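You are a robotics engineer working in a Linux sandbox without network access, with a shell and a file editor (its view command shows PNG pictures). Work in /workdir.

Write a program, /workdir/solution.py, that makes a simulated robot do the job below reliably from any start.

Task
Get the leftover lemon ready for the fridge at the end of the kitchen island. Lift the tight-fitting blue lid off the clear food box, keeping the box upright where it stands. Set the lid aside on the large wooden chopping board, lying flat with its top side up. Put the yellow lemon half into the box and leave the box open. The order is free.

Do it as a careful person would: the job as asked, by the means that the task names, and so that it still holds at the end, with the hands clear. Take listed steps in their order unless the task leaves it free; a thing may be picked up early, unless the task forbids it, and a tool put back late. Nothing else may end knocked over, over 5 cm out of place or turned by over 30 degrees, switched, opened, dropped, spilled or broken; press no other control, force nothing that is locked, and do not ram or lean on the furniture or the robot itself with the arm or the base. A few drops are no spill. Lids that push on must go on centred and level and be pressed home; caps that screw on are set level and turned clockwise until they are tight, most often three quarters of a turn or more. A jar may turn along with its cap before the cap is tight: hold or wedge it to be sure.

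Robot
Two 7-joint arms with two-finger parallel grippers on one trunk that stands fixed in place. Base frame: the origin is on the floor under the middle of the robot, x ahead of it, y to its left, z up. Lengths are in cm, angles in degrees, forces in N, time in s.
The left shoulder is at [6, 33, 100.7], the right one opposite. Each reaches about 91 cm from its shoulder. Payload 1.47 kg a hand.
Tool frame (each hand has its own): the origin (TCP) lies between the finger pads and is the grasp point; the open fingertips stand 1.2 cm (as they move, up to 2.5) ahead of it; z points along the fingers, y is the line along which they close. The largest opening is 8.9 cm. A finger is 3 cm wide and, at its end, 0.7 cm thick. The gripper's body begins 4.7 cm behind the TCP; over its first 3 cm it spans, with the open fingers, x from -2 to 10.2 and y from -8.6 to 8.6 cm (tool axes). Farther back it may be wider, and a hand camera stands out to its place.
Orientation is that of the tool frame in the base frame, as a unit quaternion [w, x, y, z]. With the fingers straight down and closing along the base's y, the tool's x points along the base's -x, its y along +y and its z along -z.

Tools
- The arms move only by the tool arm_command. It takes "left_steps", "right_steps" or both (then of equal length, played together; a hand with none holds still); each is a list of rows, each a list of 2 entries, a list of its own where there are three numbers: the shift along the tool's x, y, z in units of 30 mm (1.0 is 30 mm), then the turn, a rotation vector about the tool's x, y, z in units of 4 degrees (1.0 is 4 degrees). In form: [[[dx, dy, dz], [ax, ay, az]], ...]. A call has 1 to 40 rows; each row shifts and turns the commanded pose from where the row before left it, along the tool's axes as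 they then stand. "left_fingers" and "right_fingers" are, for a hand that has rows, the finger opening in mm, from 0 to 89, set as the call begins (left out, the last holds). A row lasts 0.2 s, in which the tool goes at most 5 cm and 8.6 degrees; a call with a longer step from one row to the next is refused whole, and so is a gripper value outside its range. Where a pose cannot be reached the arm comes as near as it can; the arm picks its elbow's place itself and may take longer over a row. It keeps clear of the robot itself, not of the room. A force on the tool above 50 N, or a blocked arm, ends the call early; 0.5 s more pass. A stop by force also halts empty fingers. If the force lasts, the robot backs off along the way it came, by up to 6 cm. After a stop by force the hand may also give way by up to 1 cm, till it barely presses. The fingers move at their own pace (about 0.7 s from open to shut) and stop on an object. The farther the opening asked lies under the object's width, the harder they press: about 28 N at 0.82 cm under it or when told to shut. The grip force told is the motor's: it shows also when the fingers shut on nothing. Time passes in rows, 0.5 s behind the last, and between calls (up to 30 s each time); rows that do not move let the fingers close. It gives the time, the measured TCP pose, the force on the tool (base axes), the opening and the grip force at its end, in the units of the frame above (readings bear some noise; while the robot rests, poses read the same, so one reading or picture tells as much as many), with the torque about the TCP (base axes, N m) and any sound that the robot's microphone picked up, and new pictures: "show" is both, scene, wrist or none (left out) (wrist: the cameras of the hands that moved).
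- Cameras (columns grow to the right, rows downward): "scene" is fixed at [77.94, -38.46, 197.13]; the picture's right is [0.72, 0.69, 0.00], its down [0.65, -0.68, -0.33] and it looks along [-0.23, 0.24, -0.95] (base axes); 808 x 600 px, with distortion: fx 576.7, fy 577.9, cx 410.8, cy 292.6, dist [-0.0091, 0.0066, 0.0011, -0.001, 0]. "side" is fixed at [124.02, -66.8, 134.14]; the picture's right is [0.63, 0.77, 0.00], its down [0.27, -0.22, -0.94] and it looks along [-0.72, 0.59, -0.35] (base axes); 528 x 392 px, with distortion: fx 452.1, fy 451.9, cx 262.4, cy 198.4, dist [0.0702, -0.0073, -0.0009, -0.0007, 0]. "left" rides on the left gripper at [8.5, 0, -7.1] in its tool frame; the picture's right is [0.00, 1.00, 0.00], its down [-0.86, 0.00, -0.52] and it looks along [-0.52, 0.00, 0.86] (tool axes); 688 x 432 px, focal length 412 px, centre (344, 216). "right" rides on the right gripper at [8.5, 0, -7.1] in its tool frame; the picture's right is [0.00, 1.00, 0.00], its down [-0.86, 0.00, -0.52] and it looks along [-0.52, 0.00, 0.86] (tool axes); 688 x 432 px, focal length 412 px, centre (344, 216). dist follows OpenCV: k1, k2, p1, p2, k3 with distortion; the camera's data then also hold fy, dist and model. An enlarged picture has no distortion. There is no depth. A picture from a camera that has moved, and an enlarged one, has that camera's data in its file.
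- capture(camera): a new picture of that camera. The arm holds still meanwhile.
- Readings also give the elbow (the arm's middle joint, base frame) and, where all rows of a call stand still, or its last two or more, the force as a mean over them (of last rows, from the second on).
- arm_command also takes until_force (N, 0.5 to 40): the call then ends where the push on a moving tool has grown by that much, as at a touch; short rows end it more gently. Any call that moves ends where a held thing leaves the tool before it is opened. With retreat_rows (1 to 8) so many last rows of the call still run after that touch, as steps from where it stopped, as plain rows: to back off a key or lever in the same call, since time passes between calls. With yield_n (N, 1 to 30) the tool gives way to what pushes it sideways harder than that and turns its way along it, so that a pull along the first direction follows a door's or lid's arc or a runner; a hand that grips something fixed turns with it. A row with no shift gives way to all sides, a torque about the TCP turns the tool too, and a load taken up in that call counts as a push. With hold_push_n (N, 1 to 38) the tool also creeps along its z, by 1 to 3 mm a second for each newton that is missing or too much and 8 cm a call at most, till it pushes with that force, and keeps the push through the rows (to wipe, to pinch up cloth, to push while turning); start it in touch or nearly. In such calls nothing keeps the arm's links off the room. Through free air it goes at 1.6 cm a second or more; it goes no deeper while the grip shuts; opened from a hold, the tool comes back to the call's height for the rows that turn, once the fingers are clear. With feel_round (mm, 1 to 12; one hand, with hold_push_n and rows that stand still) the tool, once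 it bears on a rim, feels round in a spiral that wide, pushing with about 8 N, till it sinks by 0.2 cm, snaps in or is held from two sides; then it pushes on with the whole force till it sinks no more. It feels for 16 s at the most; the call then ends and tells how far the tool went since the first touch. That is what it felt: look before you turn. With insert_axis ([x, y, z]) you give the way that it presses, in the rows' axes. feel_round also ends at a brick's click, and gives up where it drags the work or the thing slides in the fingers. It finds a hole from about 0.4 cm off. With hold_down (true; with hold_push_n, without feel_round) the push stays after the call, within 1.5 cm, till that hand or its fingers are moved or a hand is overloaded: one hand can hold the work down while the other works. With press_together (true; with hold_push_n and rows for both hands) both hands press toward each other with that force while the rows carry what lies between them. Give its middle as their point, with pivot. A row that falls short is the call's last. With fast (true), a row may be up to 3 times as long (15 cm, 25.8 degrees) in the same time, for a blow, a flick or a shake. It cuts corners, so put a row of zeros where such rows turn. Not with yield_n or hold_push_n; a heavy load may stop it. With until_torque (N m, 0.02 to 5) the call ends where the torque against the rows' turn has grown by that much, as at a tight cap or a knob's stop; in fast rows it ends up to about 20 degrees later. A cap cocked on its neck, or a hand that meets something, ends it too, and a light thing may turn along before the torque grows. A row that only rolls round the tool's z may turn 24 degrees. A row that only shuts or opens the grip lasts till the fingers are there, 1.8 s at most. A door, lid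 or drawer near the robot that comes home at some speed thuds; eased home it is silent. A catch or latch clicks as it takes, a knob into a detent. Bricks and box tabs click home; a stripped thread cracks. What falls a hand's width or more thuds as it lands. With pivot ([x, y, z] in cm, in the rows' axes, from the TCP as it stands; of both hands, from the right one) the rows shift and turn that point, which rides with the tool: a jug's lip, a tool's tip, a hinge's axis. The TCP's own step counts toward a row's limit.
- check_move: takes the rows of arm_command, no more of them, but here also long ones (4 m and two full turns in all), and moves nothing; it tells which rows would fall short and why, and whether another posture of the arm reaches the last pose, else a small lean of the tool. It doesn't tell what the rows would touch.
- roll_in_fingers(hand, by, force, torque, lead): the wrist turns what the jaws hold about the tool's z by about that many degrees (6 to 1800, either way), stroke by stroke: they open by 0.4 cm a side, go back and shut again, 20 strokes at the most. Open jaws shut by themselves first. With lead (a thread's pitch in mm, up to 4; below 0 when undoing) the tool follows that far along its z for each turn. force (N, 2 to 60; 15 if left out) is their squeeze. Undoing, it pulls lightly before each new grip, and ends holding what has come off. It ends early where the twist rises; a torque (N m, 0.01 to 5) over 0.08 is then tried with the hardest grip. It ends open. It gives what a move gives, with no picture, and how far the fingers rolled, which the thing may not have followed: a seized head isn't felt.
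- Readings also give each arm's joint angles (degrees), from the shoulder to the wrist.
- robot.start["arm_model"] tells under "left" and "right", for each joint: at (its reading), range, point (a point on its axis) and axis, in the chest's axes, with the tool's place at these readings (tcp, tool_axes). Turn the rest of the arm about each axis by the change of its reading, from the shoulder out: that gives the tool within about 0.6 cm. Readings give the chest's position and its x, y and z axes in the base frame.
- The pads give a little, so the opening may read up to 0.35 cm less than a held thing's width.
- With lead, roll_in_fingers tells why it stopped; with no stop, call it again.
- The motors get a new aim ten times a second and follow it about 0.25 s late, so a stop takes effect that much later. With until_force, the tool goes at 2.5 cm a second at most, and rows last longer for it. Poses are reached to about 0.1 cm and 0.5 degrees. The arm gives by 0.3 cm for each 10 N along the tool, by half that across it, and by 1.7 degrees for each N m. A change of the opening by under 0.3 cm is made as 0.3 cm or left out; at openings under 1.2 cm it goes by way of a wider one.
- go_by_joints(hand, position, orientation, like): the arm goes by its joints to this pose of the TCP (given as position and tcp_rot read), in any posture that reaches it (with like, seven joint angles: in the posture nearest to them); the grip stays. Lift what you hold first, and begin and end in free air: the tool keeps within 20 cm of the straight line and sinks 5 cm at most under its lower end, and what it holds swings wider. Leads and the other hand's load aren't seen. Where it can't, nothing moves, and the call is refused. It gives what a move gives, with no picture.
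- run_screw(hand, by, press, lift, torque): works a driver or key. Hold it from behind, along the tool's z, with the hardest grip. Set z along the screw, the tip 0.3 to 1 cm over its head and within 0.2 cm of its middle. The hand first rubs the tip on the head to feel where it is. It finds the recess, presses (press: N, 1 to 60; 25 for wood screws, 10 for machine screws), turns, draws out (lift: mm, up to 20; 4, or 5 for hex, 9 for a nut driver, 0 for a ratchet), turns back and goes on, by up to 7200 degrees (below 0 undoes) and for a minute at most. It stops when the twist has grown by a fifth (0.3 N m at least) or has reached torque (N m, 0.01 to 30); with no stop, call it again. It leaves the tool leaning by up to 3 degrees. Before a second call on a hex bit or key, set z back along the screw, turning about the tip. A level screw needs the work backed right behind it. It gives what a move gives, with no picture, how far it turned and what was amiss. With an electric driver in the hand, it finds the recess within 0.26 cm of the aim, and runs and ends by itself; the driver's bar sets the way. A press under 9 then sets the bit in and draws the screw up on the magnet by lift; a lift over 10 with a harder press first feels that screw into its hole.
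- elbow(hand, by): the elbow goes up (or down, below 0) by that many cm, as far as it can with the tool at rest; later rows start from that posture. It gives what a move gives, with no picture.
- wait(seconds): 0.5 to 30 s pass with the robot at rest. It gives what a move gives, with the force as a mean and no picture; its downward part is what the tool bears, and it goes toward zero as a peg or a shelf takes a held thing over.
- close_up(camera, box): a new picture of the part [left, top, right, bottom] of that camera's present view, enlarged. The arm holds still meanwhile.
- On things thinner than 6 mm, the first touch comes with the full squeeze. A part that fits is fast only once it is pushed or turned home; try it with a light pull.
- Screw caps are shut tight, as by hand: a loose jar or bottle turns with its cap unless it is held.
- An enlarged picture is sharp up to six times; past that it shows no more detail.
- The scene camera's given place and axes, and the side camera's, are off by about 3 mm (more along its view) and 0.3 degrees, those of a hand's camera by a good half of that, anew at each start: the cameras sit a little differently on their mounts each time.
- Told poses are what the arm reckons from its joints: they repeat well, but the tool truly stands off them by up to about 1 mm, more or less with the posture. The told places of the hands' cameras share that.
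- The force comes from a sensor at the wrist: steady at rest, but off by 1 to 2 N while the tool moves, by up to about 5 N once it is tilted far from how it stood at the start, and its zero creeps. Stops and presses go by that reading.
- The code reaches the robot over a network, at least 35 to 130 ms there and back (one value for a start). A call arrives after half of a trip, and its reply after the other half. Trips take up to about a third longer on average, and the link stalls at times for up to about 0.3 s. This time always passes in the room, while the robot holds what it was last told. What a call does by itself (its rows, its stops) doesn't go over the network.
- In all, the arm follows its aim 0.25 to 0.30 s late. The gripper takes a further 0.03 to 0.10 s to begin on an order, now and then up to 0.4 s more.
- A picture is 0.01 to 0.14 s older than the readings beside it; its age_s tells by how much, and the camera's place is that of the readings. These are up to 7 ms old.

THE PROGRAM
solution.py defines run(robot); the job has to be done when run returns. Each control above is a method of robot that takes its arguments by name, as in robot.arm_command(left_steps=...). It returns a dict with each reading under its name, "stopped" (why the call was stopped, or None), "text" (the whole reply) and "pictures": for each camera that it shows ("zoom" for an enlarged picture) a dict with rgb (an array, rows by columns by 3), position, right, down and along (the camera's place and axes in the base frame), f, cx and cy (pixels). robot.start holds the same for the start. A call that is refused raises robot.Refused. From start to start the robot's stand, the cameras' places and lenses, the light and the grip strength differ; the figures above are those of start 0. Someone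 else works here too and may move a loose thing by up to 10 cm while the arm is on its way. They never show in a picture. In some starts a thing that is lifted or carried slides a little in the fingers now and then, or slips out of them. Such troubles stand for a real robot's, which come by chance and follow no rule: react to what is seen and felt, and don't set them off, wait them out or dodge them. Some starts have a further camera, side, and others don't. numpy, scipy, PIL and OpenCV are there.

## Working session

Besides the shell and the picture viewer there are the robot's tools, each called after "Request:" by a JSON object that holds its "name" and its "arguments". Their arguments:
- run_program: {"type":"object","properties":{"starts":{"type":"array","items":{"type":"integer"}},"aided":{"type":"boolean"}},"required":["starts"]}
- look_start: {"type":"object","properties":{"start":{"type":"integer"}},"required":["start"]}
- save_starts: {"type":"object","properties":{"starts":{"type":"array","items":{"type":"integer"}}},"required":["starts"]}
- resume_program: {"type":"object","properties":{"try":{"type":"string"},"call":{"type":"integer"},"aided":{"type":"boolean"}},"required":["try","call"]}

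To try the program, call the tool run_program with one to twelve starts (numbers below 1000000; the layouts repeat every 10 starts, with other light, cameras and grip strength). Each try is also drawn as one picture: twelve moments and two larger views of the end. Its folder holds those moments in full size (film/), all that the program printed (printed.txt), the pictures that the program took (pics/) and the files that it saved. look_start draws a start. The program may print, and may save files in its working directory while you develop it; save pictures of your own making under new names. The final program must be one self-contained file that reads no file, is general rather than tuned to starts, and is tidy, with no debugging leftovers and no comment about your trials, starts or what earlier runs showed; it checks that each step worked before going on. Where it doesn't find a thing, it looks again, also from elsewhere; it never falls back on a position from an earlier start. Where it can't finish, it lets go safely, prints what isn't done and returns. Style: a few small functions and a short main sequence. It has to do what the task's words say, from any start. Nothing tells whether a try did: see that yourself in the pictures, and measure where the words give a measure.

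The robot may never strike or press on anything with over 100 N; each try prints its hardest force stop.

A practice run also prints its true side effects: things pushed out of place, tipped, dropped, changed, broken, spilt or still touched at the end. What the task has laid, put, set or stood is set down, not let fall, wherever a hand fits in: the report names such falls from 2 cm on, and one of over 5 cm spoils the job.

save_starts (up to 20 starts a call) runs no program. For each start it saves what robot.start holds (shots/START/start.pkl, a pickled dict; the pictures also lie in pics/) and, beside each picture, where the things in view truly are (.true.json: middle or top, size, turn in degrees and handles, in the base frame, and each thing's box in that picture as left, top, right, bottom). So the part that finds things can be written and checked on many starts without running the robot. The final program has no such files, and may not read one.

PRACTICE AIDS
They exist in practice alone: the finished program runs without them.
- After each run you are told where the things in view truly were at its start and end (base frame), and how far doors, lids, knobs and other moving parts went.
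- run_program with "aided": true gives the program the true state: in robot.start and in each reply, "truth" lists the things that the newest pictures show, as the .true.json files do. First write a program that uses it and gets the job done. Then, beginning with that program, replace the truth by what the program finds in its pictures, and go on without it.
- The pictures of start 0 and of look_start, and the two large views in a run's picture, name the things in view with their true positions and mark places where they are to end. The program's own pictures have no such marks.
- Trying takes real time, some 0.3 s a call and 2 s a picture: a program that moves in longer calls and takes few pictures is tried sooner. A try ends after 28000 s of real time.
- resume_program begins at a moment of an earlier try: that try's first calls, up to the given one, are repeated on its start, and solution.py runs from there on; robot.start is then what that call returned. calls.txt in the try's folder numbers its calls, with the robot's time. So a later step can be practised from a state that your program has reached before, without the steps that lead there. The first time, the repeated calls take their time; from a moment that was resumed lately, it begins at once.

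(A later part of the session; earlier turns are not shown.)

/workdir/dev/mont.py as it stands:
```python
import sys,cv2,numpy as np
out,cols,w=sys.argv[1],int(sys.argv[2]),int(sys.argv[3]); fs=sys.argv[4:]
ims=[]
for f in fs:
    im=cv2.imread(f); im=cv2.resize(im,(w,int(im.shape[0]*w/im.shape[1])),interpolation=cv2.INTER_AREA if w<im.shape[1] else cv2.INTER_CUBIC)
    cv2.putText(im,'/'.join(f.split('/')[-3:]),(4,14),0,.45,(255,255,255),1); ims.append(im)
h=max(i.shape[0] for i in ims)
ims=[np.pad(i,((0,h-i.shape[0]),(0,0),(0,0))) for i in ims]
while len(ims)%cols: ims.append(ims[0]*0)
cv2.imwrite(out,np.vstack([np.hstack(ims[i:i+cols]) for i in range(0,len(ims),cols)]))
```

```bash
cd /workdir && md5sum solution.py dev/final_033.py && wc -l solution.py && cat solution.py
```

```text
09627fc09eafb94a374f2ca67c53d3f4  solution.py
09627fc09eafb94a374f2ca67c53d3f4  dev/final_033.py
869 solution.py
"""Take the lid off the food box, lay it on the board and put the lemon half into the box.

Lengths are in cm, angles in degrees and forces in N.
"""
from collections import namedtuple

import cv2
import numpy as np
from scipy.ndimage import map_coordinates
from scipy.optimize import least_squares
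from scipy.spatial.transform import Rotation

UP = np.array([0.0, 0.0, 1.0])

# Sizes of the things; pairs are half the length and half the width.
LID_HALF, LID_HEIGHT = (8.5, 4.9), 1.7
FLAP_HALF, FLAP_DROP = 2.7, 1.05            # the lid's end flaps, on which it stands
BOX_HALF, BOX_HEIGHT, BOX_FLOOR = (8.1, 4.5), 6.1, 0.4
BOX_WAIST = 7.85                            # width of the box below its rim
SKIRT_HEIGHT = 5.1                          # lower edge of the seated lid over the counter
SKIRT_OVERHANG = 1.07                       # from the box's wall to the lid's edge
BOARD_HALF, BOARD_HEIGHT = (18.0, 12.5), 2.2
LEMON_RADIUS = 2.75


class Place(namedtuple("Place", "centre yaw")):
    """The middle of a thing's underside, and the heading of its long axis."""

    @property
    def ahead(self):
        return heading(self.yaw)

    @property
    def left(self):
        return heading(self.yaw + 90)

    def at(self, ahead, left, up):
        return self.centre + ahead * self.ahead + left * self.left + up * UP

    def local(self, point):
        return np.array([self.ahead, self.left, UP]) @ (point - self.centre)

    def beyond(self, half, point):
        """How far a point lies outside a rectangle around this place; negative inside."""
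        return np.max(np.abs(self.local(point)[:2]) - half)

    def on_level(self, z):
        return Place(np.r_[self.centre[:2], z], self.yaw)


def heading(yaw):
    return np.array([cos(yaw), sin(yaw), 0.0])


def bearing(vector):
    return np.degrees(np.arctan2(vector[1], vector[0]))


def sin(degrees):
    return np.sin(np.radians(degrees))


def cos(degrees):
    return np.cos(np.radians(degrees))


def apart(a, b):
    """Level distance between two points."""
    return np.linalg.norm((a - b)[:2])


# ------------------------------------------------------------------------------ seeing

def lens(pic):
    matrix = np.array([[pic["f"], 0, pic["cx"] - 0.5],
                       [0, pic.get("fy", pic["f"]), pic["cy"] - 0.5], [0, 0, 1]])
    axes = np.array([pic["right"], pic["down"], pic["along"]], float)
    return matrix, np.array(pic.get("dist", np.zeros(5)), float), axes


def project(pic, points):
    matrix, (k1, k2, p1, p2, k3), axes = lens(pic)
    x, y, depth = np.moveaxis((points - pic["position"]) @ axes.T, -1, 0)
    x, y = np.clip([x, y] / np.maximum(depth, 0.5), -3, 3)
    r = x * x + y * y
    gain = 1 + r * (k1 + r * (k2 + r * k3)) + 2 * (p1 * y + p2 * x)
    return np.stack([x * gain + p2 * r, y * gain + p1 * r], -1) @ matrix[:2, :2] + matrix[:2, 2]


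def rays(pic, pixels):
    matrix, dist, axes = lens(pic)
    flat = cv2.undistortPoints(np.array(pixels, float).reshape(-1, 1, 2), matrix, dist)[:, 0]
    return flat @ axes[:2] + axes[2]


def on_level(pic, pixels, z):
    ray = rays(pic, pixels)
    return pic["position"] + ray * (z - pic["position"][2]) / ray[:, 2:]


def tints(pic):
    """Each pixel's shares of red, green and blue, with the picture's colour cast taken out."""
    rgb = cv2.GaussianBlur(pic["rgb"].astype(np.float32), (0, 0), 0.8)
    sample = rgb[::4, ::4].reshape(-1, 3)
    pale = sample[sample.min(1) >= np.percentile(sample.min(1), 60)]
    rgb = rgb / np.maximum(np.median(pale, 0), 1) + 0.04
    return np.moveaxis(rgb / rgb.sum(2, keepdims=True), -1, 0)


def blueness(pic):
    red, _, blue = tints(pic)
    glare = np.clip((pic["rgb"][..., 0] - 190.0) / 30, 0, 1)
    return np.clip((blue - red) / 0.2, 0, 1) * (1 - glare)


def yellowness(pic):
    _, green, blue = tints(pic)
    return np.clip((green - blue) / 0.22, 0, 1)


def lid_shape():
    turns = np.arange(0.01, 360, 10)
    corners = np.sign([cos(turns), sin(turns)]).T * (np.array(LID_HALF) - 3.0)
    rings = [np.c_[corners + radius * np.c_[cos(turns), sin(turns)], np.full(len(turns), z)]
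             for radius, z in ((3.0, 0), (3.0, LID_HEIGHT - 0.3), (2.7, LID_HEIGHT))]
    flaps = [(a * (LID_HALF[0] + 0.15), b * FLAP_HALF, -FLAP_DROP)
             for a in (-1, 1) for b in (-1, 1)]
    return np.vstack(rings + [flaps])


def lemon_shape():
    return LEMON_RADIUS * np.array([heading(yaw) * cos(rise) + UP * sin(rise)
                                    for yaw in range(0, 360, 12) for rise in range(0, 90, 12)])


def silhouette(pic, shape, place, count=80):
    """Points of a convex shape that lie on its outline, with their pixels and outward normals."""
    pixels = project(pic, place.at(*shape.T[..., None]))
    hull = cv2.convexHull(pixels.astype(np.float32), returnPoints=False)[:, 0]
    ring = shape[np.r_[hull, hull[0]]]
    run = np.r_[0, np.cumsum(np.linalg.norm(np.diff(ring, axis=0), axis=1))]
    stops = np.linspace(0, run[-1], count, endpoint=False)
    points = np.column_stack([np.interp(stops, run, column) for column in ring.T])
    pixels = project(pic, place.at(*points.T[..., None]))
    normals = (np.roll(pixels, -1, 0) - np.roll(pixels, 1, 0))[:, ::-1] * [1, -1]
    return points, pixels, normals / (np.linalg.norm(normals, axis=1, keepdims=True) + 1e-9)


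def fit_outline(pic, cue, shape, place, height_known):
    """Shift a shape till its outline lies on the cue's edge; also give the share that does."""
    start = np.r_[place.centre, place.yaw]
    anchor = np.array([0, 0, 30 if height_known else 0, 0.003])
    for reach in (1.2, 0.7, 0.5, 0.4):
        scale = pic["f"] / np.linalg.norm(place.centre - pic["position"])
        points, pixels, normals = silhouette(pic, shape, place)
        offsets = np.linspace(-1, 1, 25) * max(reach * scale, 3.5)
        probes = pixels[:, None] + offsets[:, None] * normals[:, None]
        profile = map_coordinates(cue, [probes[..., 1], probes[..., 0]], order=1, cval=np.nan)
        seen = profile[:, :3].mean(1) - profile[:, -3:].mean(1) > 0.35
        if seen.sum() < 12:
            return place, 0.0
        drop = np.maximum(profile[seen, :-2] - profile[seen, 2:], 0) ** 3
        edges = pixels[seen] + normals[seen] * (drop @ offsets[1:-1] / drop.sum(1))[:, None]

        def misses(guess):
            drawn = project(pic, Place(guess[:3], guess[3]).at(*points[seen].T[..., None]))
            return ((drawn - edges) * normals[seen]).sum(1) / scale

        best = least_squares(lambda guess: np.r_[misses(guess), anchor * (guess - start)],
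                             np.r_[place.centre, place.yaw], loss="soft_l1", f_scale=0.05).x
        place = Place(best[:3], best[3])
    return place, np.sum(np.abs(misses(best)) < 0.2) / len(points)


def patches(cue):
    """The outlines of the largest patches that show the cue."""
    mask = cv2.morphologyEx(np.uint8(cue > 0.5), cv2.MORPH_OPEN, np.ones((3, 3), np.uint8))
    outlines = cv2.findContours(mask, cv2.RETR_EXTERNAL, cv2.CHAIN_APPROX_NONE)[0]
    hulls = sorted(map(cv2.convexHull, outlines), key=cv2.contourArea, reverse=True)
    return [hull[:, 0] for hull in hulls[:8] if cv2.contourArea(hull) > 150]


def inside(image, patch):
    mask = cv2.fillConvexPoly(np.zeros(image.shape, np.uint8), patch, 1)
    return image[cv2.erode(mask, np.ones((3, 3), np.uint8)) > 0]


def footprint(pic, patch, z):
    """Place, length and width of the rectangle that a patch covers at a height."""
    flat = on_level(pic, patch, z)[:, :2].astype(np.float32)
    middle, (a, b), angle = cv2.minAreaRect(flat)
    yaw = (angle + (90 if a > b else 0)) % 180 - 90
    return Place(np.r_[middle, z], yaw), max(a, b), min(a, b)


def see_lid(pic, z=None):
    """The level lid; without its height z, its size in the picture tells the distance."""
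    cue = blueness(pic)
    for patch in patches(cue):
        depth = pic["f"] * np.sqrt(4 * np.prod(LID_HALF) / cv2.contourArea(patch))
        level = pic["position"][2] + depth * rays(pic, patch).mean(0)[2] if z is None else z + 1
        place, length, _ = footprint(pic, patch, level)
        if z is None:
            level += (pic["position"][2] - level) * (1 - 2.06 * LID_HALF[0] / length)
            place = footprint(pic, patch, level)[0]
        place = place._replace(centre=place.centre - UP)
        place, share = fit_outline(pic, cue, lid_shape(), place, z is not None)
        if share > 0.6:
            return place
    return None


def shows_top_side(pic, lid):
    """Whether the shading across the lid shows the sunk panel of its top; its inside is plain."""
    ahead, left = np.mgrid[-4:4:40j, -3.6:3.6:40j][..., None]
    pixels = project(pic, lid.at(ahead, left, LID_HEIGHT)).astype(np.float32)
    shading = np.log1p(cv2.remap(pic["rgb"], pixels, None, cv2.INTER_LINEAR).mean((0, 2)))
    smooth = np.polyval(np.polyfit(range(40), shading, 4), range(40))
    return np.ptp(shading - smooth) > 0.09


def see_tilted_lid(pic, near):
    """Roughly where the lid is, however it lies: a patch of its length that is blue, not purple."""
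    red, green, _ = tints(pic)
    for patch in patches(blueness(pic)):
        place, length, _ = footprint(pic, patch, near[2])
        purple = np.median(inside(green - red, patch)) < 0.015
        if abs(length - 2 * LID_HALF[0]) < 3 and apart(place.centre, near) < 35 and not purple:
            return place
    return None


def lemon_patches(pic, cue, box):
    """The lemon-sized patches around the box that are yellow, not orange; the yellowest first."""
    red, green, blue = tints(pic)
    orangeness, found = red - green - 0.42 * (green - blue), []
    in_hands_shadow = pic["position"][2] < box.centre[2] + 25
    for patch in patches(cue):
        place, length, width = footprint(pic, patch, box.centre[2] + 1)
        fits = 2.5 < width and 4 < length < 8 and apart(place.centre, box.centre) < 55
        hue = np.median(inside(orangeness, patch))
        if fits and hue < 0.04 and (in_hands_shadow or np.median(inside(cue, patch)) > 0.6):
            found.append((hue, patch))
    return [patch for _, patch in sorted(found, key=lambda pair: pair[0])]


def see_upright_lemon(pic, box):
    """The lemon half on its cut face: a dome of its size that shows no pale pith."""
    cue, z = yellowness(pic), box.centre[2]
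    for patch in lemon_patches(pic, cue, box):
        shades, light = inside(cue, patch), inside(pic["rgb"][..., 1], patch)
        pith = np.mean((shades < 0.7 * np.percentile(shades, 70)) & (light > np.median(light)))
        place = footprint(pic, patch, z + 1)[0].on_level(z)
        place, share = fit_outline(pic, cue, lemon_shape(), place, True)
        if pith < 0.12 and share > 0.3:
            return place
    return None


def see_upturned_lemon(pic, box):
    """The lemon half on its rind: a paler patch, once the lines of pith are filled in."""
    z = box.centre[2]
    pith = int(0.6 * pic["f"] / (pic["position"][2] - z)) | 1
    lit = pic["rgb"][..., 0] > 0.5 * np.median(pic["rgb"][..., 0])
    cue = cv2.morphologyEx(1.6 * yellowness(pic) * lit, cv2.MORPH_CLOSE, np.ones((pith, pith)))
    for patch in lemon_patches(pic, cue, box):
        middle = on_level(pic, cv2.minEnclosingCircle(patch)[0], z + LEMON_RADIUS)[0]
        return Place(middle, 0).on_level(z)
    return None


def see_lemon(pic, box):
    return see_upright_lemon(pic, box) or see_upturned_lemon(pic, box)


def best_rectangle(pic, cue, half, near, span, cell, turns):
    """The level rectangle around a place whose four sides all lie on edges, and their contrast."""
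    a, b, n = (round(size / cell) for size in (*half, span))
    rows, columns = np.mgrid[-a - n:a + n + 1, -b - n:b + n + 1][..., None] * cell
    best = None, 0.0
    for turn in turns:
        place = Place(near.centre, near.yaw + turn)
        pixels = project(pic, place.at(rows, columns, 0)).astype(np.float32)
        plan = cv2.remap(cue, pixels, None, cv2.INTER_LINEAR, borderValue=np.nan)
        along, across = np.tanh(np.nan_to_num(np.gradient(plan)))
        ends = np.abs(cv2.blur(along, (b | 1, 1)))[:, b:-b]
        sides = np.abs(cv2.blur(across, (1, a * 4 // 3 | 1)))[a:-a]
        ends, sides = (cv2.dilate(edge, np.ones((2, 2))) for edge in (ends, sides))
        score = (ends[:-2 * a] * ends[2 * a:] * sides[:, :-2 * b] * sides[:, 2 * b:]) ** 0.25
        if score.max() > best[1]:
            shift = (np.array(np.unravel_index(score.argmax(), score.shape)) - n - 0.5) * cell
            best = Place(place.at(*shift, 0), place.yaw), score.max()
    return best


def see_board(pic, box):
    """The top of the wood-coloured, board-sized rectangle on the counter around the box."""
    red, _, blue = tints(pic)
    cue = cv2.GaussianBlur(np.clip((red - blue) / 0.15, -0.3, 1), (0, 0), 2)
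    near = Place(box.at(0, 0, BOARD_HEIGHT), box.yaw)
    place, contrast = best_rectangle(pic, cue, BOARD_HALF, near, 55, 0.6, range(-90, 90, 3))
    return place if contrast > 0.1 else None


def see_open_box(pic, box):
    """The clear box, by the faint edge of its rim, around the place where it was last."""
    light = np.log(pic["rgb"][..., 0].astype(np.float32) + 10)
    cue = 45 * (cv2.GaussianBlur(light, (0, 0), 1.2) - cv2.GaussianBlur(light, (0, 0), 4))
    near = Place(box.at(0, 0, BOX_HEIGHT), box.yaw)
    rim, contrast = best_rectangle(pic, cue, BOX_HALF, near, 11, 0.1, np.arange(-21, 22, 1.5))
    return Place(rim.at(0, 0, -BOX_HEIGHT), rim.yaw) if contrast > 0.65 else None


# ------------------------------------------------------------------------------ moving

WIDE_OPEN = 8.9
HAND_CAMERA = np.array([8.5, 0.0, -7.1])            # tool axes, as are the next three
CAMERA_VIEW = np.array([-0.52, 0.0, 0.86])
OPEN_TIP_CORNER = np.array([-1.5, 0.0, 1.2])
LOWER_TIP = np.array([0.0, 0.9, 2.5])               # of a hand on edge that pinches the lid


class Unfinished(Exception):
    """A step of the job could not be done."""


def attitude(yaw, dip, on_edge=False):
    """Fingers along a heading and dipped; they close sideways, or up and down if on edge."""
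    z = heading(yaw) * cos(dip) - UP * sin(dip)
    x = heading(yaw - 90) if on_edge else heading(yaw) * sin(dip) + UP * cos(dip)
    return Rotation.from_matrix(np.column_stack([x, np.cross(z, x), z]))


def bring(tool_point, point, turn):
    """The pose that has a point of the tool at a point of the room."""
    return point - turn.apply(tool_point), turn


def viewpoint(point, yaw, distance, dip=40):
    return bring(HAND_CAMERA + distance * CAMERA_VIEW, point, attitude(yaw, dip))


class Link:
    """The robot's latest reply, all that it has heard, and the poses that its hands were told."""

    def __init__(self, robot):
        self.robot, self.reply, self.sounds, self.aims = robot, robot.start, "", {}

    def call(self, control, **arguments):
        self.reply = getattr(self.robot, control)(**arguments)
< truncated lines 355-501 >
... if job.box else job.left.pose[0][2] - 28
    poses = [viewpoint(np.array([60, y, level]), 0, 36) for y in (25, 5)]
    job.box = box_under(find("closed box", see_lid, views(job.left, poses)))


def survey(job):
    """Find the box and the board, and bring both hands near the box."""
    find_closed_box(job)
    poses = [viewpoint(job.box.at(0, side, 0), 0, 48) for side in (-25, -45)]
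    job.board = find("board", lambda pic: see_board(pic, job.box), views(job.right, poses))
    job.right.swing(beside(job.box, 12, 18), PINCH_POSTURE)
    job.left.swing(viewpoint(job.box.at(0, 0, BOX_HEIGHT), job.box.yaw, 27), HOLD_POSTURE)


def aim_at_box(job, skirt_z=None):
    """Look at the closed box from above till it is seen twice in the same place."""
    for _ in range(6):
        job.left.move(viewpoint(job.box.at(0, 0, BOX_HEIGHT), job.box.yaw, 27), opening=WIDE_OPEN)
        before, seen = job.box, box_under(see_lid(job.left.look(), skirt_z))
        if not seen:
            find_closed_box(job)
            continue
        job.box = seen
        if apart(seen.centre, before.centre) < 1.5:
            return
    raise Unfinished("the box can't be made out from close by")


def feel_counter(job):
    """Take the counter's height from a touch in front of the box."""
    aim_at_box(job)
    arm, box = job.left, job.box
    arm.move(bring(OPEN_TIP_CORNER, box.at(-11.5, 0, 8), attitude(box.yaw, 40)))
    if arm.shift(-7 * UP, until_force=4) and arm.touch(-2 * UP):
        job.box = box.on_level(arm.where(OPEN_TIP_CORNER)[2])
    job.board = job.board.on_level(job.counter + BOARD_HEIGHT)
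    arm.rise_to(job.counter + 11)


def hold_box(job):
    """Grip the box below its lid with the left hand."""
    arm = job.left
    for _ in range(4):
        aim_at_box(job, job.counter + SKIRT_HEIGHT)
        box, turn = job.box, attitude(job.box.yaw, HOLD_DIP)
        arm.move((box.at(-12.5, 0, 10), turn), step=2)
        way = box.at(-12, 0, 3.2), box.at(-10.5, 0, 2.5), box.at(-5.7, 0, 2.5)
        if arm.move(*[(point, turn) for point in way], until_force=5):
            arm.tare()
            arm.grip(0)
            if abs(arm.read("finger_gap") - BOX_WAIST) < 0.35:
                job.box = Place(box.at(0, box.local(arm.pose[0])[1], 0), box.yaw)
                return
        release_box(job)
    raise Unfinished("the box can't be gripped")


def release_box(job):
    arm = job.left
    arm.move(arm.pose, step=0.3)
    arm.grip(WIDE_OPEN)
    arm.shift(-7 * job.box.ahead + 0.2 * UP, step=1.5)
    arm.rise_to(job.counter + 15)


# ----------------------------------------------------------------------------- the lid

def beside(place, distance, height, dip=PINCH_DIP):
    """The right hand on edge, its lower fingertip that far from the right side of a lid there."""
    tip = place.at(PINCH_SPOT, -LID_HALF[1] - distance, height)
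    return bring(LOWER_TIP, tip, attitude(place.yaw + 90, dip, on_edge=True))


def pinch_lid(job, depth):
    """Pinch the edge of the lid on the box, that deep under its skirt where the rim is near."""
    arm, lid = job.right, (job.lid or job.box).on_level(job.counter)
    slack = 0.6 if job.popped else 0                # a loose lid may lie on top of the rim
    arm.move(beside(lid, 4, 12), opening=2.7 + 2.5 * slack)
    arm.move(beside(lid, 4, 6.5), beside(lid, 1.5, SKIRT_HEIGHT - 0.1 + slack), step=2)
    arm.tare()
    overhang = np.clip(-job.box.local(lid.centre)[1], 0, 1.1)
    free = arm.shift((2 + overhang) * lid.left, until_force=3)
    if overhang < 0.5:
        if free:
            arm.touch(1.6 * lid.left)
        arm.shift((depth - SKIRT_OVERHANG - slack / 3) * lid.left, step=0.15)
    arm.grip(0)


def pull_lid(job):
    """Draw the lid up and press the box down, a little at a time; True once the lid is clear."""
    holder, puller = job.left, job.right
    for _ in range(30):
        pull = -puller.upward_force
        lifted = puller.where(LOWER_TIP)[2] - job.counter - SKIRT_HEIGHT
        loose = job.popped or lifted > 1
        if not puller.holding or pull > (6 if loose else 38):
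            break
        if lifted > 2.4:
            return True
        if not loose and holder.upward_force < pull + 2:
            holder.shift(-0.2 * UP)
        else:
            puller.shift((1.7 if lifted > 1.1 else 0.5 if loose else 0.15) * UP, step=0.6)
    return False


def take_lid_off(job):
    """Lift the lid off the held box; pinch less deep if the rim comes along, deeper if it slips."""
    arm, depth = job.right, 0.4
    for _ in range(5):
        pinch_lid(job, depth)
        seat = arm.pose
        if pull_lid(job) or (job.popped and not arm.holding):
            return
        depth += -0.1 if arm.holding else 0.07
        if arm.holding:
            arm.move(seat, step=0.2)
            arm.grip(2.7)
        arm.shift(-4 * job.box.left, step=1)
    raise Unfinished("the lid doesn't come off")


def lay_lid_down(job, carry_dip, lay_dip, *via):
    """Carry the lid low to the board, lower it till its far side stands there, and let go."""
    arm, middle = job.right, Place(job.board.centre, job.box.yaw)
    if arm.holding and arm.move(*via, beside(middle, -0.8, 5, carry_dip), step=2.5, swivel=3):
        arm.move(beside(middle, -0.8, 4.2, lay_dip), step=0.6, swivel=3)
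    if arm.holding:
        arm.touch((middle.centre[2] + 1 - arm.where(LOWER_TIP)[2]) * UP, force=1.2)
    if arm.holding:
        arm.grip(arm.read("finger_gap") + 0.7)
    else:
        print("The lid slipped out of the fingers.")
    arm.shift(-3 * middle.left + 0.3 * UP, step=0.4)
    arm.rise_to(job.counter + 16)


def find_lid(job):
    """Look for the lid along its way, then from right above; True if it lies flat."""
    arm, way = job.right, np.linspace(job.board.centre, job.box.at(0, 0, BOX_HEIGHT), 3)

    def above(point):
        return viewpoint(np.r_[point[:2], job.counter + 3], job.box.yaw + 55, 38, dip=50)

    def roughly(pic):
        return see_tilted_lid(pic, way[1]) or see_lid(pic)

    job.lid = find("lid", roughly, views(arm, map(above, way)))
    arm.move(above(job.lid.centre), opening=WIDE_OPEN)
    pic = arm.look()
    level = see_lid(pic)
    flat = level and level.centre[2] > job.counter - 0.3
    job.lid = level if flat else roughly(pic) or job.lid
    job.board = see_board(pic, job.box) or job.board
    if flat and not shows_top_side(pic, level):
        raise Unfinished("the lid has landed upside down")
    return flat


def drag_lid(job, to):
    """Slide the loose lid to a point under two fingertips; topple it if it stands on its edge."""
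    arm, lid = job.right, job.lid.on_level(job.counter)
    arm.move(bring(OPEN_TIP_CORNER, lid.at(0, 0, 13), attitude(lid.yaw + 90, 75)))
    if not arm.shift(-11.5 * UP, step=0.25, until_force=2):
        if arm.where(OPEN_TIP_CORNER)[2] > job.counter + 8.5:
            to = lid.at(0, 4, 0)
        arm.shift((to - lid.centre) * [1, 1, 0], step=0.2, hold_push_n=5)
    arm.rise_to(job.counter + 16, step=1.5)


def scoop_lid(job):
    """Slide a fingertip under the skirt of the lid on the counter, pinch it and lift it."""
    arm, lid = job.right, job.lid.on_level(job.counter)
    arm.move(beside(lid, 0, 12, SCOOP_DIP), beside(lid, 0, 6, SCOOP_DIP), opening=4.2)
    if arm.shift(-3.5 * UP, until_force=3):
        arm.touch(-2 * UP)
    arm.shift(0.12 * UP)
    arm.shift(2.6 * lid.left, step=0.25, until_force=4)
    for opening, rise in ((3.2, 0), (2.6, 0.4), (0, 1)):
        arm.shift(rise * UP, step=0.15, opening=opening)
    arm.move(beside(lid, -0.5, BOARD_HEIGHT + 5, SCOOP_DIP - 8), step=0.6)


def move_lid(job):
    """Get the lid from the box onto the board, from wherever it may slip to on the way."""
    survey(job)
    feel_counter(job)
    hold_box(job)
    flat, off_board = True, np.inf
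    for _ in range(9):
        if job.box_covered:
            take_lid_off(job)
            lay_lid_down(job, PINCH_DIP + 4, PINCH_DIP + 15, beside(job.box, 10, 8.2),
                         beside(job.box, 16, BOARD_HEIGHT + 5, PINCH_DIP + 4))
        elif flat and off_board > LID_HALF[1] + 4.5:
            scoop_lid(job)
            lay_lid_down(job, SCOOP_DIP - 8, SCOOP_DIP - 8)
        else:
            drag_lid(job, job.board.centre if off_board < -0.5 else job.box.at(0, -12, 0))
        flat = find_lid(job)
        off_board = job.board.beyond(BOARD_HALF, job.lid.centre)
        if flat and off_board < -LID_HALF[0]:
            return release_box(job)
    raise Unfinished("the lid keeps slipping away")


# --------------------------------------------------------------------------- the lemon

LEMON_GRIP = 12                                     # holds it well and doesn't crush it
LEMON_STIFFNESS = 21                                # N for each cm that the fingers squeeze
LEFT_SHOULDER = np.array([6.0, 33.0, 100.7])


def lemon_attitude(job):
    """Heading and dip for the left hand: leaning out for reach, and square to a nearby box."""
    along, across = np.abs(job.box.local(job.lemon.centre)[:2]) - BOX_HALF
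    dip = 90 - np.clip(2 * (apart(job.lemon.centre, LEFT_SHOULDER) - 64), 0, 42)
    if max(along, across) < 8:
        return job.box.yaw - (0 if along > max(across, 0) else 90), dip
    return bearing(job.lemon.centre - LEFT_SHOULDER), dip


def around_lemon(job, height):
    yaw, dip = lemon_attitude(job)
    tips = np.array([-1.2 * cos(dip), 0.0, 2.3])
    return bring(tips, job.lemon.at(0, 0, height), attitude(yaw, dip))


def find_lemon(job):
    poses = [viewpoint(job.box.at(ahead, left, 0), 0, 36)
             for ahead in (10, 0, 22) for left in (25, 8, 40)]
    job.lemon = find("lemon", lambda pic: see_lemon(pic, job.box), views(job.left, poses))


def aim_at_lemon(job):
    """Hover over the lemon till it is seen twice in the same place; True if it is upright."""
    arm = job.left
    for _ in range(6):
        arm.rise_to(job.counter + 10, opening=7.2)
        arm.move(around_lemon(job, 10), around_lemon(job, 7.5))
        pic = arm.look()
        before, seen = job.lemon, see_lemon(pic, job.box)
        if not seen:
            arm.rise_to(job.counter + 12)
            find_lemon(job)
            continue
        job.lemon = seen
        if apart(seen.centre, before.centre) < 1:
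            return see_upright_lemon(pic, job.box) is not None
    raise Unfinished("the lemon can't be made out from close by")


def squeeze_lemon(arm):
    """Close in small steps till the fingers meet the lemon, then grip it with a measured force."""
    for opening in np.arange(5.9, 2.2, -0.31):
        arm.grip(opening)
        force = arm.read("grip_force")
        if force > 3:
            arm.grip(opening + 0.31)
            arm.grip(opening - (LEMON_GRIP - force) / LEMON_STIFFNESS)
        if arm.read("grip_force") > LEMON_GRIP / 2:
            return


def grip_lemon(job):
    """Lower the open fingers around the lemon down to the counter, and close them on it."""
    arm = job.left
    for _ in range(4):
        upright = aim_at_lemon(job)
        if not arm.move(around_lemon(job, 6.5), around_lemon(job, 0.8), until_force=3):
            continue
        seen = see_upright_lemon(arm.look(), job.box) if upright else job.lemon
        if seen and apart(seen.centre, job.lemon.centre) < 0.6:
            job.lemon = seen
            arm.move(around_lemon(job, 0.8), step=0.2)
            arm.touch(-2 * UP)
            arm.shift(0.45 * UP, step=0.2)
            return squeeze_lemon(arm)


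def look_into_box(job):
    """Look at the open box from above, follow it if it has moved, and give the picture."""
    job.left.rise_to(job.counter + 12, step=1.5)
    for _ in range(2):
        job.left.move(viewpoint(job.box.at(0, 6, BOX_HEIGHT), job.box.yaw - 90, 26, dip=60), step=2)
        pic = job.left.look()
        seen = see_open_box(pic, job.box)
        if seen and apart(seen.centre, job.box.centre) < 0.8:
            break
        job.box = seen or job.box
    return pic


def lower_into_box(job):
    """Carry the gripped lemon over the rim and down to the floor; else back to where it lay."""
    arm = job.left
    (grip_point, grip_turn), grip_view = arm.pose, arm.look()
    dip = max(lemon_attitude(job)[1], 78)
    sag = LEMON_RADIUS * sin(dip - lemon_attitude(job)[1])
    depth = BOX_HEIGHT + 1 - BOX_FLOOR
    lifted = grip_point + (BOX_HEIGHT + 1.5 + sag) * UP, grip_turn
    arm.move(lifted, step=1.5)
    for _ in range(3):
        # Read as if taken at the grip, a new picture tells where the lemon sits in the hand.
        lemon = see_upright_lemon({**grip_view, "rgb": arm.look()["rgb"]}, job.box) or job.lemon
        held = grip_turn.inv().apply(lemon.centre - grip_point)
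        hover = bring(held, job.box.at(0, 0, BOX_HEIGHT + 1 + sag), attitude(job.box.yaw - 90, dip))
        if arm.holding and arm.move(hover):
            if arm.shift((0.9 - depth) * UP, step=0.4, until_force=2):
                arm.touch(-1.8 * UP, force=1.5)
        if not arm.holding:
            print("The lemon slipped out of the fingers.")
            return
        if hover[0][2] - arm.pose[0][2] > depth - 1.2:
            return
        look_into_box(job)
    arm.move(lifted, step=2)
    arm.touch(grip_point - lifted[0])


def lemon_in_box(job):
    lemon = see_lemon(look_into_box(job), job.box)
    return lemon and job.box.beyond(BOX_HALF, lemon.centre) < -1.5


def move_lemon(job):
    """Get the lemon into the open box, from wherever it may move or slip to."""
    if job.box_covered:
        raise Unfinished("the box is not open")
    look_into_box(job)
    for _ in range(14):
        find_lemon(job)
        grip_lemon(job)
        if job.left.holding:
            lower_into_box(job)
        job.left.grip(job.left.read("finger_gap") + 1.2)
        if lemon_in_box(job):
            return
    raise Unfinished("the lemon won't go into the box")


# ----------------------------------------------------------------------------- the job

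def clear_hands(job):
    """Set down whatever a hand still holds, let go of it and draw back to the hand's own side."""
    for arm, side in ((job.right, -35), (job.left, 15)):
        if arm.holding:
            arm.move(arm.pose)
            arm.touch(-20 * UP)
            arm.grip(arm.read("finger_gap") + 1.1)
            arm.shift(arm.aim[1].apply([0, 0, -7]), step=1)
        arm.rise_to(job.counter + 15)
        arm.move((job.box.at(-8, side, 20), arm.aim[1]))


def attempt(job, part, shortfall):
    try:
        part(job)
        return True
    except (Unfinished, job.link.robot.Refused) as trouble:
        print(f"Not done: {shortfall} ({trouble}).")
        if job.box:
            clear_hands(job)
        return False


def run(robot):
    job = Job(robot)
    lid_done = attempt(job, move_lid, "the lid is not flat on the board")
    lemon_done = attempt(job, move_lemon, "the lemon is not in the box")
    if lid_done and lemon_done:
        print("Done: the lid lies on the board and the lemon is in the open box.")
```

Request:
{"name": "run_program", "arguments": {"starts": [1012,1013,1014,1015,1016,1017,1018,1019,1020,1021,1022,1023]}}

```text
start 1012: the program ran to its end; ended at 109 s after 70 calls; force stops 0; side effects: none; picture: runs/035_start1012/film.png
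truly, at the start (base frame, cm): food box middle [57.7, 6.3, 94.4], turned -178.0 degrees; lid middle [57.7, 6.3, 97.3], turned -178.0 degrees; wooden board middle [60.0, -29.6, 92.5], turned -178.0 degrees; lemon half middle [71.7, 34.8, 92.8], turned 92.0 degrees
truly, at the end (base frame, cm): food box middle [57.9, 6.1, 94.4], turned -177.0 degrees; lid middle [59.9, -29.5, 95.4], turned -177.0 degrees; wooden board middle [60.0, -29.6, 92.5], turned -178.0 degrees; lemon half middle [58.1, 6.1, 93.2], turned 3.0 degrees; orange half middle [90.1, 25.5, 93.2], turned 92.0 degrees
Done: the lid lies on the board and the lemon is in the open box.

start 1013: the program ran to its end; ended at 120 s after 75 calls; force stops 0; side effects: none; picture: runs/035_start1013/film.png
truly, at the start (base frame, cm): food box middle [58.3, 12.7, 94.6], turned -176.0 degrees; lid middle [58.3, 12.7, 97.5], turned -176.0 degrees; wooden board middle [61.8, -23.1, 92.7], turned -176.0 degrees; lemon half middle [71.3, 41.7, 93.0], turned 94.0 degrees
truly, at the end (base frame, cm): food box middle [58.5, 12.7, 94.6], turned -175.0 degrees; lid middle [61.7, -22.3, 95.6], turned -176.0 degrees; wooden board middle [61.8, -23.1, 92.7], turned -176.0 degrees; lemon half middle [58.1, 12.2, 93.4], turned 0.0 degrees; orange half middle [89.9, 33.0, 93.4], turned 94.0 degrees
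Done: the lid lies on the board and the lemon is in the open box.

start 1014: the program ran to its end; ended at 112 s after 77 calls; force stops 0; side effects: none; picture: runs/035_start1014/film.png
truly, at the start (base frame, cm): food box middle [61.0, 10.9, 94.8], turned -175.0 degrees; lid middle [61.0, 10.9, 97.7], turned -175.0 degrees; wooden board middle [65.3, -24.8, 92.9], turned -175.0 degrees; lemon half middle [73.5, 40.2, 93.3], turned 95.0 degrees
truly, at the end (base frame, cm): food box middle [61.3, 10.9, 94.8], turned -174.0 degrees; lid middle [65.7, -25.7, 95.8], turned -175.0 degrees; wooden board middle [65.3, -24.8, 92.9], turned -175.0 degrees; lemon half middle [62.4, 11.7, 95.2], turned 9.0 degrees; orange half middle [92.3, 31.8, 93.7], turned 95.0 degrees
truly, parts that move: island towel cabinet top drawer slides from 0 (shut) to 408 (open) mm: 51.1 at the start, 51.1 to 51.1 on the way, 51.1 at the end
The lemon slipped out of the fingers.
Done: the lid lies on the board and the lemon is in the open box.

start 1015: the program ran to its end; ended at 110 s after 72 calls; force stops 0; side effects: none; picture: runs/035_start1015/film.png
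truly, at the start (base frame, cm): food box middle [59.9, 12.2, 93.6], turned -176.0 degrees; lid middle [59.9, 12.2, 96.6], turned -176.0 degrees; wooden board middle [63.7, -23.6, 91.7], turned -176.0 degrees; lemon half middle [72.7, 41.3, 92.1], turned 94.0 degrees
truly, at the end (base frame, cm): food box middle [60.2, 12.1, 93.7], turned -175.0 degrees; lid middle [63.3, -24.5, 94.7], turned -176.0 degrees; wooden board middle [63.7, -23.6, 91.7], turned -176.0 degrees; lemon half middle [60.3, 12.1, 92.5], turned 1.0 degrees; orange half middle [91.5, 32.7, 92.5], turned 94.0 degrees
Done: the lid lies on the board and the lemon is in the open box.

start 1016: the program ran to its end; ended at 113 s after 74 calls; force stops 0; side effects: none; picture: runs/035_start1016/film.png
truly, at the start (base frame, cm): food box middle [57.6, 3.1, 95.1], turned 177.0 degrees; lid middle [57.6, 3.1, 98.0], turned 177.0 degrees; wooden board middle [56.9, -32.9, 93.2], turned 177.0 degrees; lemon half middle [73.9, 30.4, 93.5], turned 87.0 degrees
truly, at the end (base frame, cm): food box middle [57.9, 3.3, 95.1], turned 177.0 degrees; lid middle [57.0, -32.3, 96.1], turned 177.0 degrees; wooden board middle [56.9, -32.9, 93.2], turned 177.0 degrees; lemon half middle [57.4, 3.2, 93.9], turned -4.0 degrees; orange half middle [91.4, 19.5, 93.9], turned 87.0 degrees
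Done: the lid lies on the board and the lemon is in the open box.

start 1017: the program ran to its end; ended at 113 s after 71 calls; force stops 0; side effects: none; picture: runs/035_start1017/film.png
truly, at the start (base frame, cm): food box middle [52.6, 2.4, 94.4], turned 177.0 degrees; lid middle [52.6, 2.4, 97.3], turned 177.0 degrees; wooden board middle [51.5, -33.6, 92.5], turned 177.0 degrees; lemon half middle [69.3, 29.4, 92.8], turned 87.0 degrees
truly, at the end (base frame, cm): food box middle [52.8, 2.4, 94.4], turned 177.0 degrees; lid middle [50.8, -34.5, 95.4], turned 176.0 degrees; wooden board middle [51.5, -33.6, 92.5], turned 177.0 degrees; lemon half middle [52.5, 2.3, 93.3], turned -3.0 degrees; orange half middle [86.6, 18.4, 93.2], turned 87.0 degrees
Done: the lid lies on the board and the lemon is in the open box.

start 1018: the program ran to its end; ended at 117 s after 72 calls; force stops 0; side effects: none; picture: runs/035_start1018/film.png
truly, at the start (base frame, cm): food box middle [61.8, 8.4, 94.0], turned -179.0 degrees; lid middle [61.8, 8.4, 96.9], turned -179.0 degrees; wooden board middle [63.2, -27.5, 92.1], turned -179.0 degrees; lemon half middle [76.4, 36.6, 92.4], turned 91.0 degrees
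truly, at the end (base frame, cm): food box middle [61.9, 8.5, 94.0], turned -179.0 degrees; lid middle [63.0, -27.7, 95.0], turned -179.0 degrees; wooden board middle [63.2, -27.5, 92.1], turned -179.0 degrees; lemon half middle [61.9, 8.4, 92.8], turned -1.0 degrees; orange half middle [94.6, 26.8, 92.8], turned 91.0 degrees
Done: the lid lies on the board and the lemon is in the open box.

start 1019: the program ran to its end; ended at 110 s after 70 calls; force stops 0; side effects: none; picture: runs/035_start1019/film.png
truly, at the start (base frame, cm): food box middle [56.3, 5.6, 93.6], turned -177.0 degrees; lid middle [56.3, 5.6, 96.5], turned -177.0 degrees; wooden board middle [59.1, -30.3, 91.7], turned -177.0 degrees; lemon half middle [69.9, 34.3, 92.0], turned 93.0 degrees
truly, at the end (base frame, cm): food box middle [56.5, 5.5, 93.6], turned -176.0 degrees; lid middle [59.7, -30.9, 94.6], turned -177.0 degrees; wooden board middle [59.1, -30.3, 91.7], turned -177.0 degrees; lemon half middle [56.4, 5.2, 92.4], turned 5.0 degrees; orange half middle [88.3, 25.3, 92.4], turned 93.0 degrees
Done: the lid lies on the board and the lemon is in the open box.

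start 1020: the program ran to its end; ended at 110 s after 71 calls; force stops 0; side effects: none; picture: runs/035_start1020/film.png
truly, at the start (base frame, cm): food box middle [56.8, -0.9, 94.3], turned 177.0 degrees; lid middle [56.8, -0.9, 97.2], turned 177.0 degrees; wooden board middle [55.9, -36.9, 92.3], turned 177.0 degrees; lemon half middle [73.2, 26.3, 92.7], turned 87.0 degrees
truly, at the end (base frame, cm): food box middle [56.9, -1.0, 94.3], turned 177.0 degrees; lid middle [55.2, -36.8, 95.3], turned 177.0 degrees; wooden board middle [55.9, -36.9, 92.3], turned 177.0 degrees; lemon half middle [56.9, -0.9, 93.1], turned 7.0 degrees; orange half middle [90.7, 15.3, 93.1], turned 87.0 degrees
The lemon slipped out of the fingers.
Done: the lid lies on the board and the lemon is in the open box.

start 1021: the program ran to its end; ended at 138 s after 94 calls; force stops 0; side effects: none; picture: runs/035_start1021/film.png
truly, at the start (base frame, cm): food box middle [56.9, 10.4, 94.7], turned -177.0 degrees; lid middle [56.9, 10.4, 97.7], turned -177.0 degrees; wooden board middle [60.1, -25.5, 92.8], turned -177.0 degrees; lemon half middle [70.2, 39.2, 93.2], turned 93.0 degrees
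truly, at the end (base frame, cm): food box middle [57.0, 10.4, 94.8], turned -176.0 degrees; lid middle [60.2, -25.8, 95.8], turned -177.0 degrees; wooden board middle [60.1, -25.5, 92.8], turned -177.0 degrees; lemon half middle [57.2, 10.4, 93.6], turned -17.0 degrees; orange half middle [88.8, 30.3, 93.6], turned 93.0 degrees
The lemon slipped out of the fingers.
Done: the lid lies on the board and the lemon is in the open box.

start 1022: the program ran to its end; ended at 116 s after 78 calls; force stops 0; side effects: none; picture: runs/035_start1022/film.png
truly, at the start (base frame, cm): food box middle [57.7, 6.3, 94.4], turned -178.0 degrees; lid middle [57.7, 6.3, 97.3], turned -178.0 degrees; wooden board middle [60.0, -29.6, 92.5], turned -178.0 degrees; lemon half middle [71.7, 34.8, 92.8], turned 92.0 degrees
truly, at the end (base frame, cm): food box middle [58.0, 6.5, 94.4], turned -178.0 degrees; lid middle [60.1, -29.1, 95.4], turned -179.0 degrees; wooden board middle [60.0, -29.6, 92.5], turned -178.0 degrees; lemon half middle [57.6, 6.5, 93.2], turned 9.0 degrees; orange half middle [90.1, 25.5, 93.2], turned 92.0 degrees
Done: the lid lies on the board and the lemon is in the open box.

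start 1023: the program ran to its end; ended at 145 s after 94 calls; force stops 0; side effects: none; picture: runs/035_start1023/film.png
truly, at the start (base frame, cm): food box middle [58.3, 12.7, 94.6], turned -176.0 degrees; lid middle [58.3, 12.7, 97.5], turned -176.0 degrees; wooden board middle [61.8, -23.1, 92.7], turned -176.0 degrees; lemon half middle [71.3, 41.7, 93.0], turned 94.0 degrees
truly, at the end (base frame, cm): food box middle [58.5, 12.8, 94.6], turned -176.0 degrees; lid middle [61.3, -23.8, 95.6], turned -176.0 degrees; wooden board middle [61.8, -23.1, 92.7], turned -176.0 degrees; lemon half middle [58.5, 12.8, 93.4], turned -18.0 degrees; orange half middle [89.9, 33.0, 93.4], turned 94.0 degrees
The lemon slipped out of the fingers.
Done: the lid lies on the board and the lemon is in the open box.
```

View /workdir/runs/035_start1014/film.png

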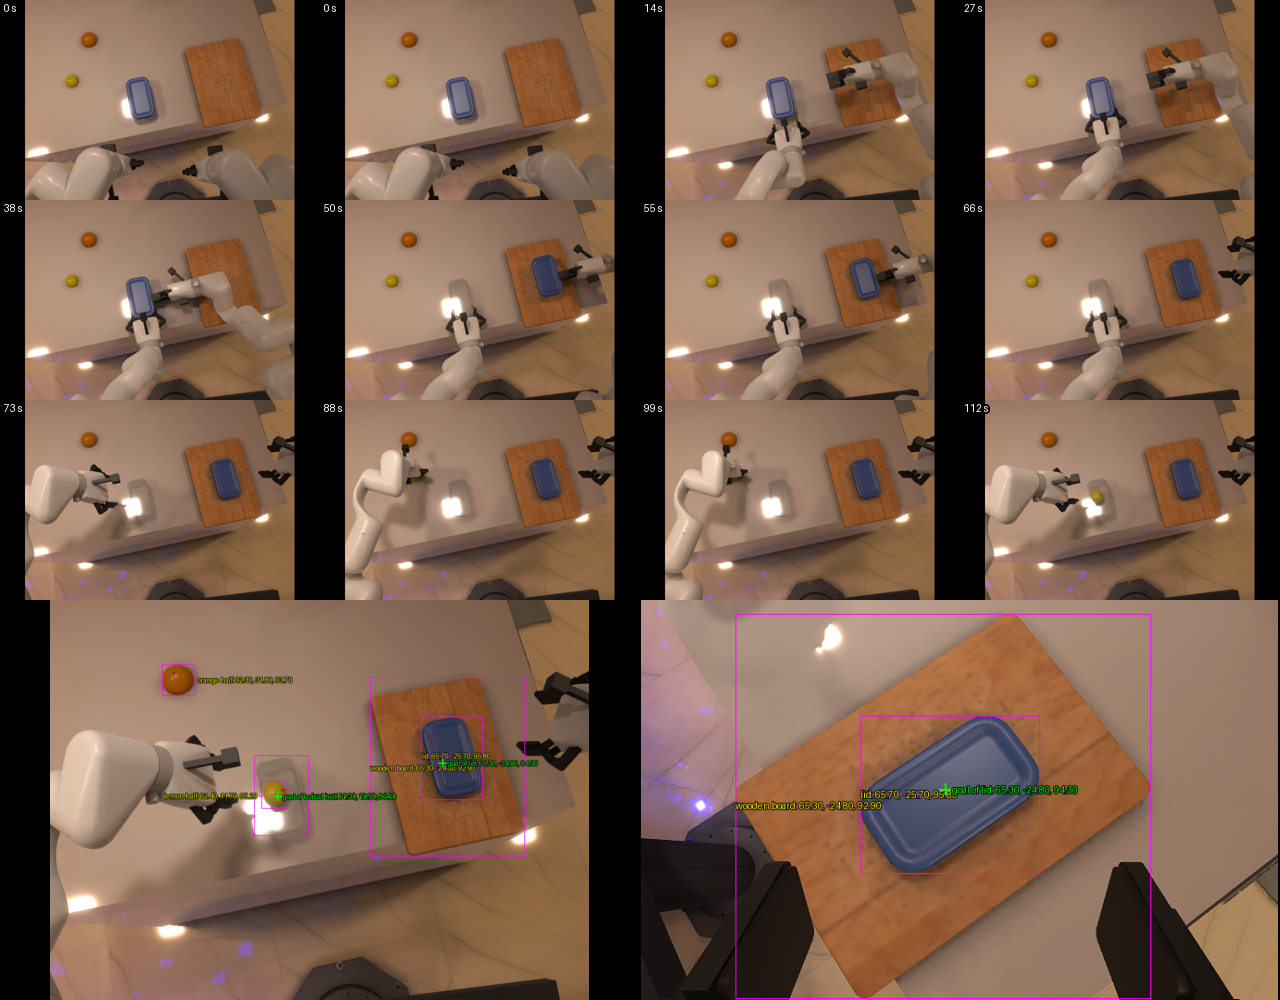

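```bash
cd /workdir && ls runs/035_start1014 runs/035_start1014/pics runs/035_start1014/film && cut -c1-260 runs/035_start1014/calls.txt | tail -22; echo; cut -c1-260 runs/035_start1020/calls.txt | tail -14
```

```text
runs/035_start1014:
calls.txt
film
film.png
pics
printed.txt
solution.py

runs/035_start1014/film:
00_0s.png
01_0s.png
02_14s.png
03_27s.png
04_38s.png
05_50s.png
06_55s.png
07_66s.png
08_73s.png
09_88s.png
10_99s.png
11_112s.png

runs/035_start1014/pics:
000_left.json
000_left.png
000_right.json
000_right.png
000_scene.json
000_scene.png
000_side.json
000_side.png
001_scene.json
001_scene.png
002_scene.json
002_scene.png
007_left.json
007_left.png
014_left.json
014_left.png
046_scene.json
046_scene.png
048_right.json
048_right.png
057_left.json
057_left.png
058_scene.json
058_scene.png
060_left.json
060_left.png
064_left.json
064_left.png
067_left.json
067_left.png
070_left.json
070_left.png
073_left.json
073_left.png
085_left.json
085_left.png
087_left.json
087_left.png
093_left.json
093_left.png
56 83.4 s arm_command
57 84.8 s arm_command
58 84.9 s capture
59 88.3 s arm_command
60 88.3 s capture
61 89.2 s arm_command
62 92.2 s arm_command
63 93.4 s arm_command
64 94.9 s arm_command
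65 96.1 s arm_command
66 97.3 s arm_command
67 98.7 s arm_command
68 100.5 s arm_command
69 101.9 s arm_command
70 102.0 s capture
71 103.8 s arm_command
72 103.8 s capture
73 107.3 s arm_command
74 108.8 s arm_command
75 109.8 s arm_command
76 111.8 s arm_command
77 111.8 s capture

58 90.0 s arm_command
59 91.2 s arm_command
60 92.6 s arm_command
61 94.4 s arm_command
62 96.3 s arm_command
63 96.4 s capture
64 98.2 s arm_command
65 98.2 s capture
66 101.5 s arm_command
67 104.7 s arm_command
68 106.1 s arm_command
69 107.9 s arm_command
70 110.0 s arm_command
71 110.1 s capture
```

```bash
cd /workdir && python3 dev/mont.py /tmp/m1014.png 2 688 runs/035_start1014/pics/087_left.png runs/035_start1014/pics/093_left.png $(ls runs/035_start1020/pics/*_left.png | tail -1) $(ls runs/035_start1023/pics/*_left.png | tail -1) && echo ok; for s in 1021 1023; do echo == $s; tail -32 runs/035_start$s/calls.txt | tr '\n' ';'; echo; done
```

```text
ok
== 1021
63 93.8 s arm_command;64 93.9 s capture;65 95.6 s arm_command;66 97.0 s arm_command;67 98.0 s arm_command;68 100.3 s arm_command;69 100.4 s capture;70 100.8 s capture;71 101.8 s arm_command;72 105.1 s arm_command;73 105.2 s capture;74 108.6 s arm_command;75 108.6 s capture;76 109.5 s arm_command;77 112.6 s arm_command;78 113.8 s arm_command;79 115.1 s arm_command;80 116.3 s arm_command;81 118.0 s arm_command;82 119.4 s arm_command;83 120.6 s arm_command;84 121.9 s arm_command;85 122.0 s capture;86 123.8 s arm_command;87 123.8 s capture;88 127.1 s arm_command;89 130.7 s arm_command;90 133.1 s arm_command;91 134.5 s arm_command;92 136.4 s arm_command;93 138.4 s arm_command;94 138.4 s capture;
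== 1023
63 98.6 s capture;64 100.4 s arm_command;65 101.8 s arm_command;66 103.1 s arm_command;67 105.5 s arm_command;68 105.6 s capture;69 106.1 s capture;70 107.2 s arm_command;71 110.7 s arm_command;72 110.8 s capture;73 114.3 s arm_command;74 114.4 s capture;75 115.3 s arm_command;76 118.5 s arm_command;77 119.8 s arm_command;78 121.2 s arm_command;79 122.5 s arm_command;80 123.7 s arm_command;81 125.0 s arm_command;82 126.5 s arm_command;83 126.5 s capture;84 128.4 s arm_command;85 128.5 s capture;86 131.8 s arm_command;87 135.5 s arm_command;88 137.9 s arm_command;89 139.3 s arm_command;90 141.4 s arm_command;91 143.6 s arm_command;92 143.7 s capture;93 144.8 s arm_command;94 144.9 s capture;
```

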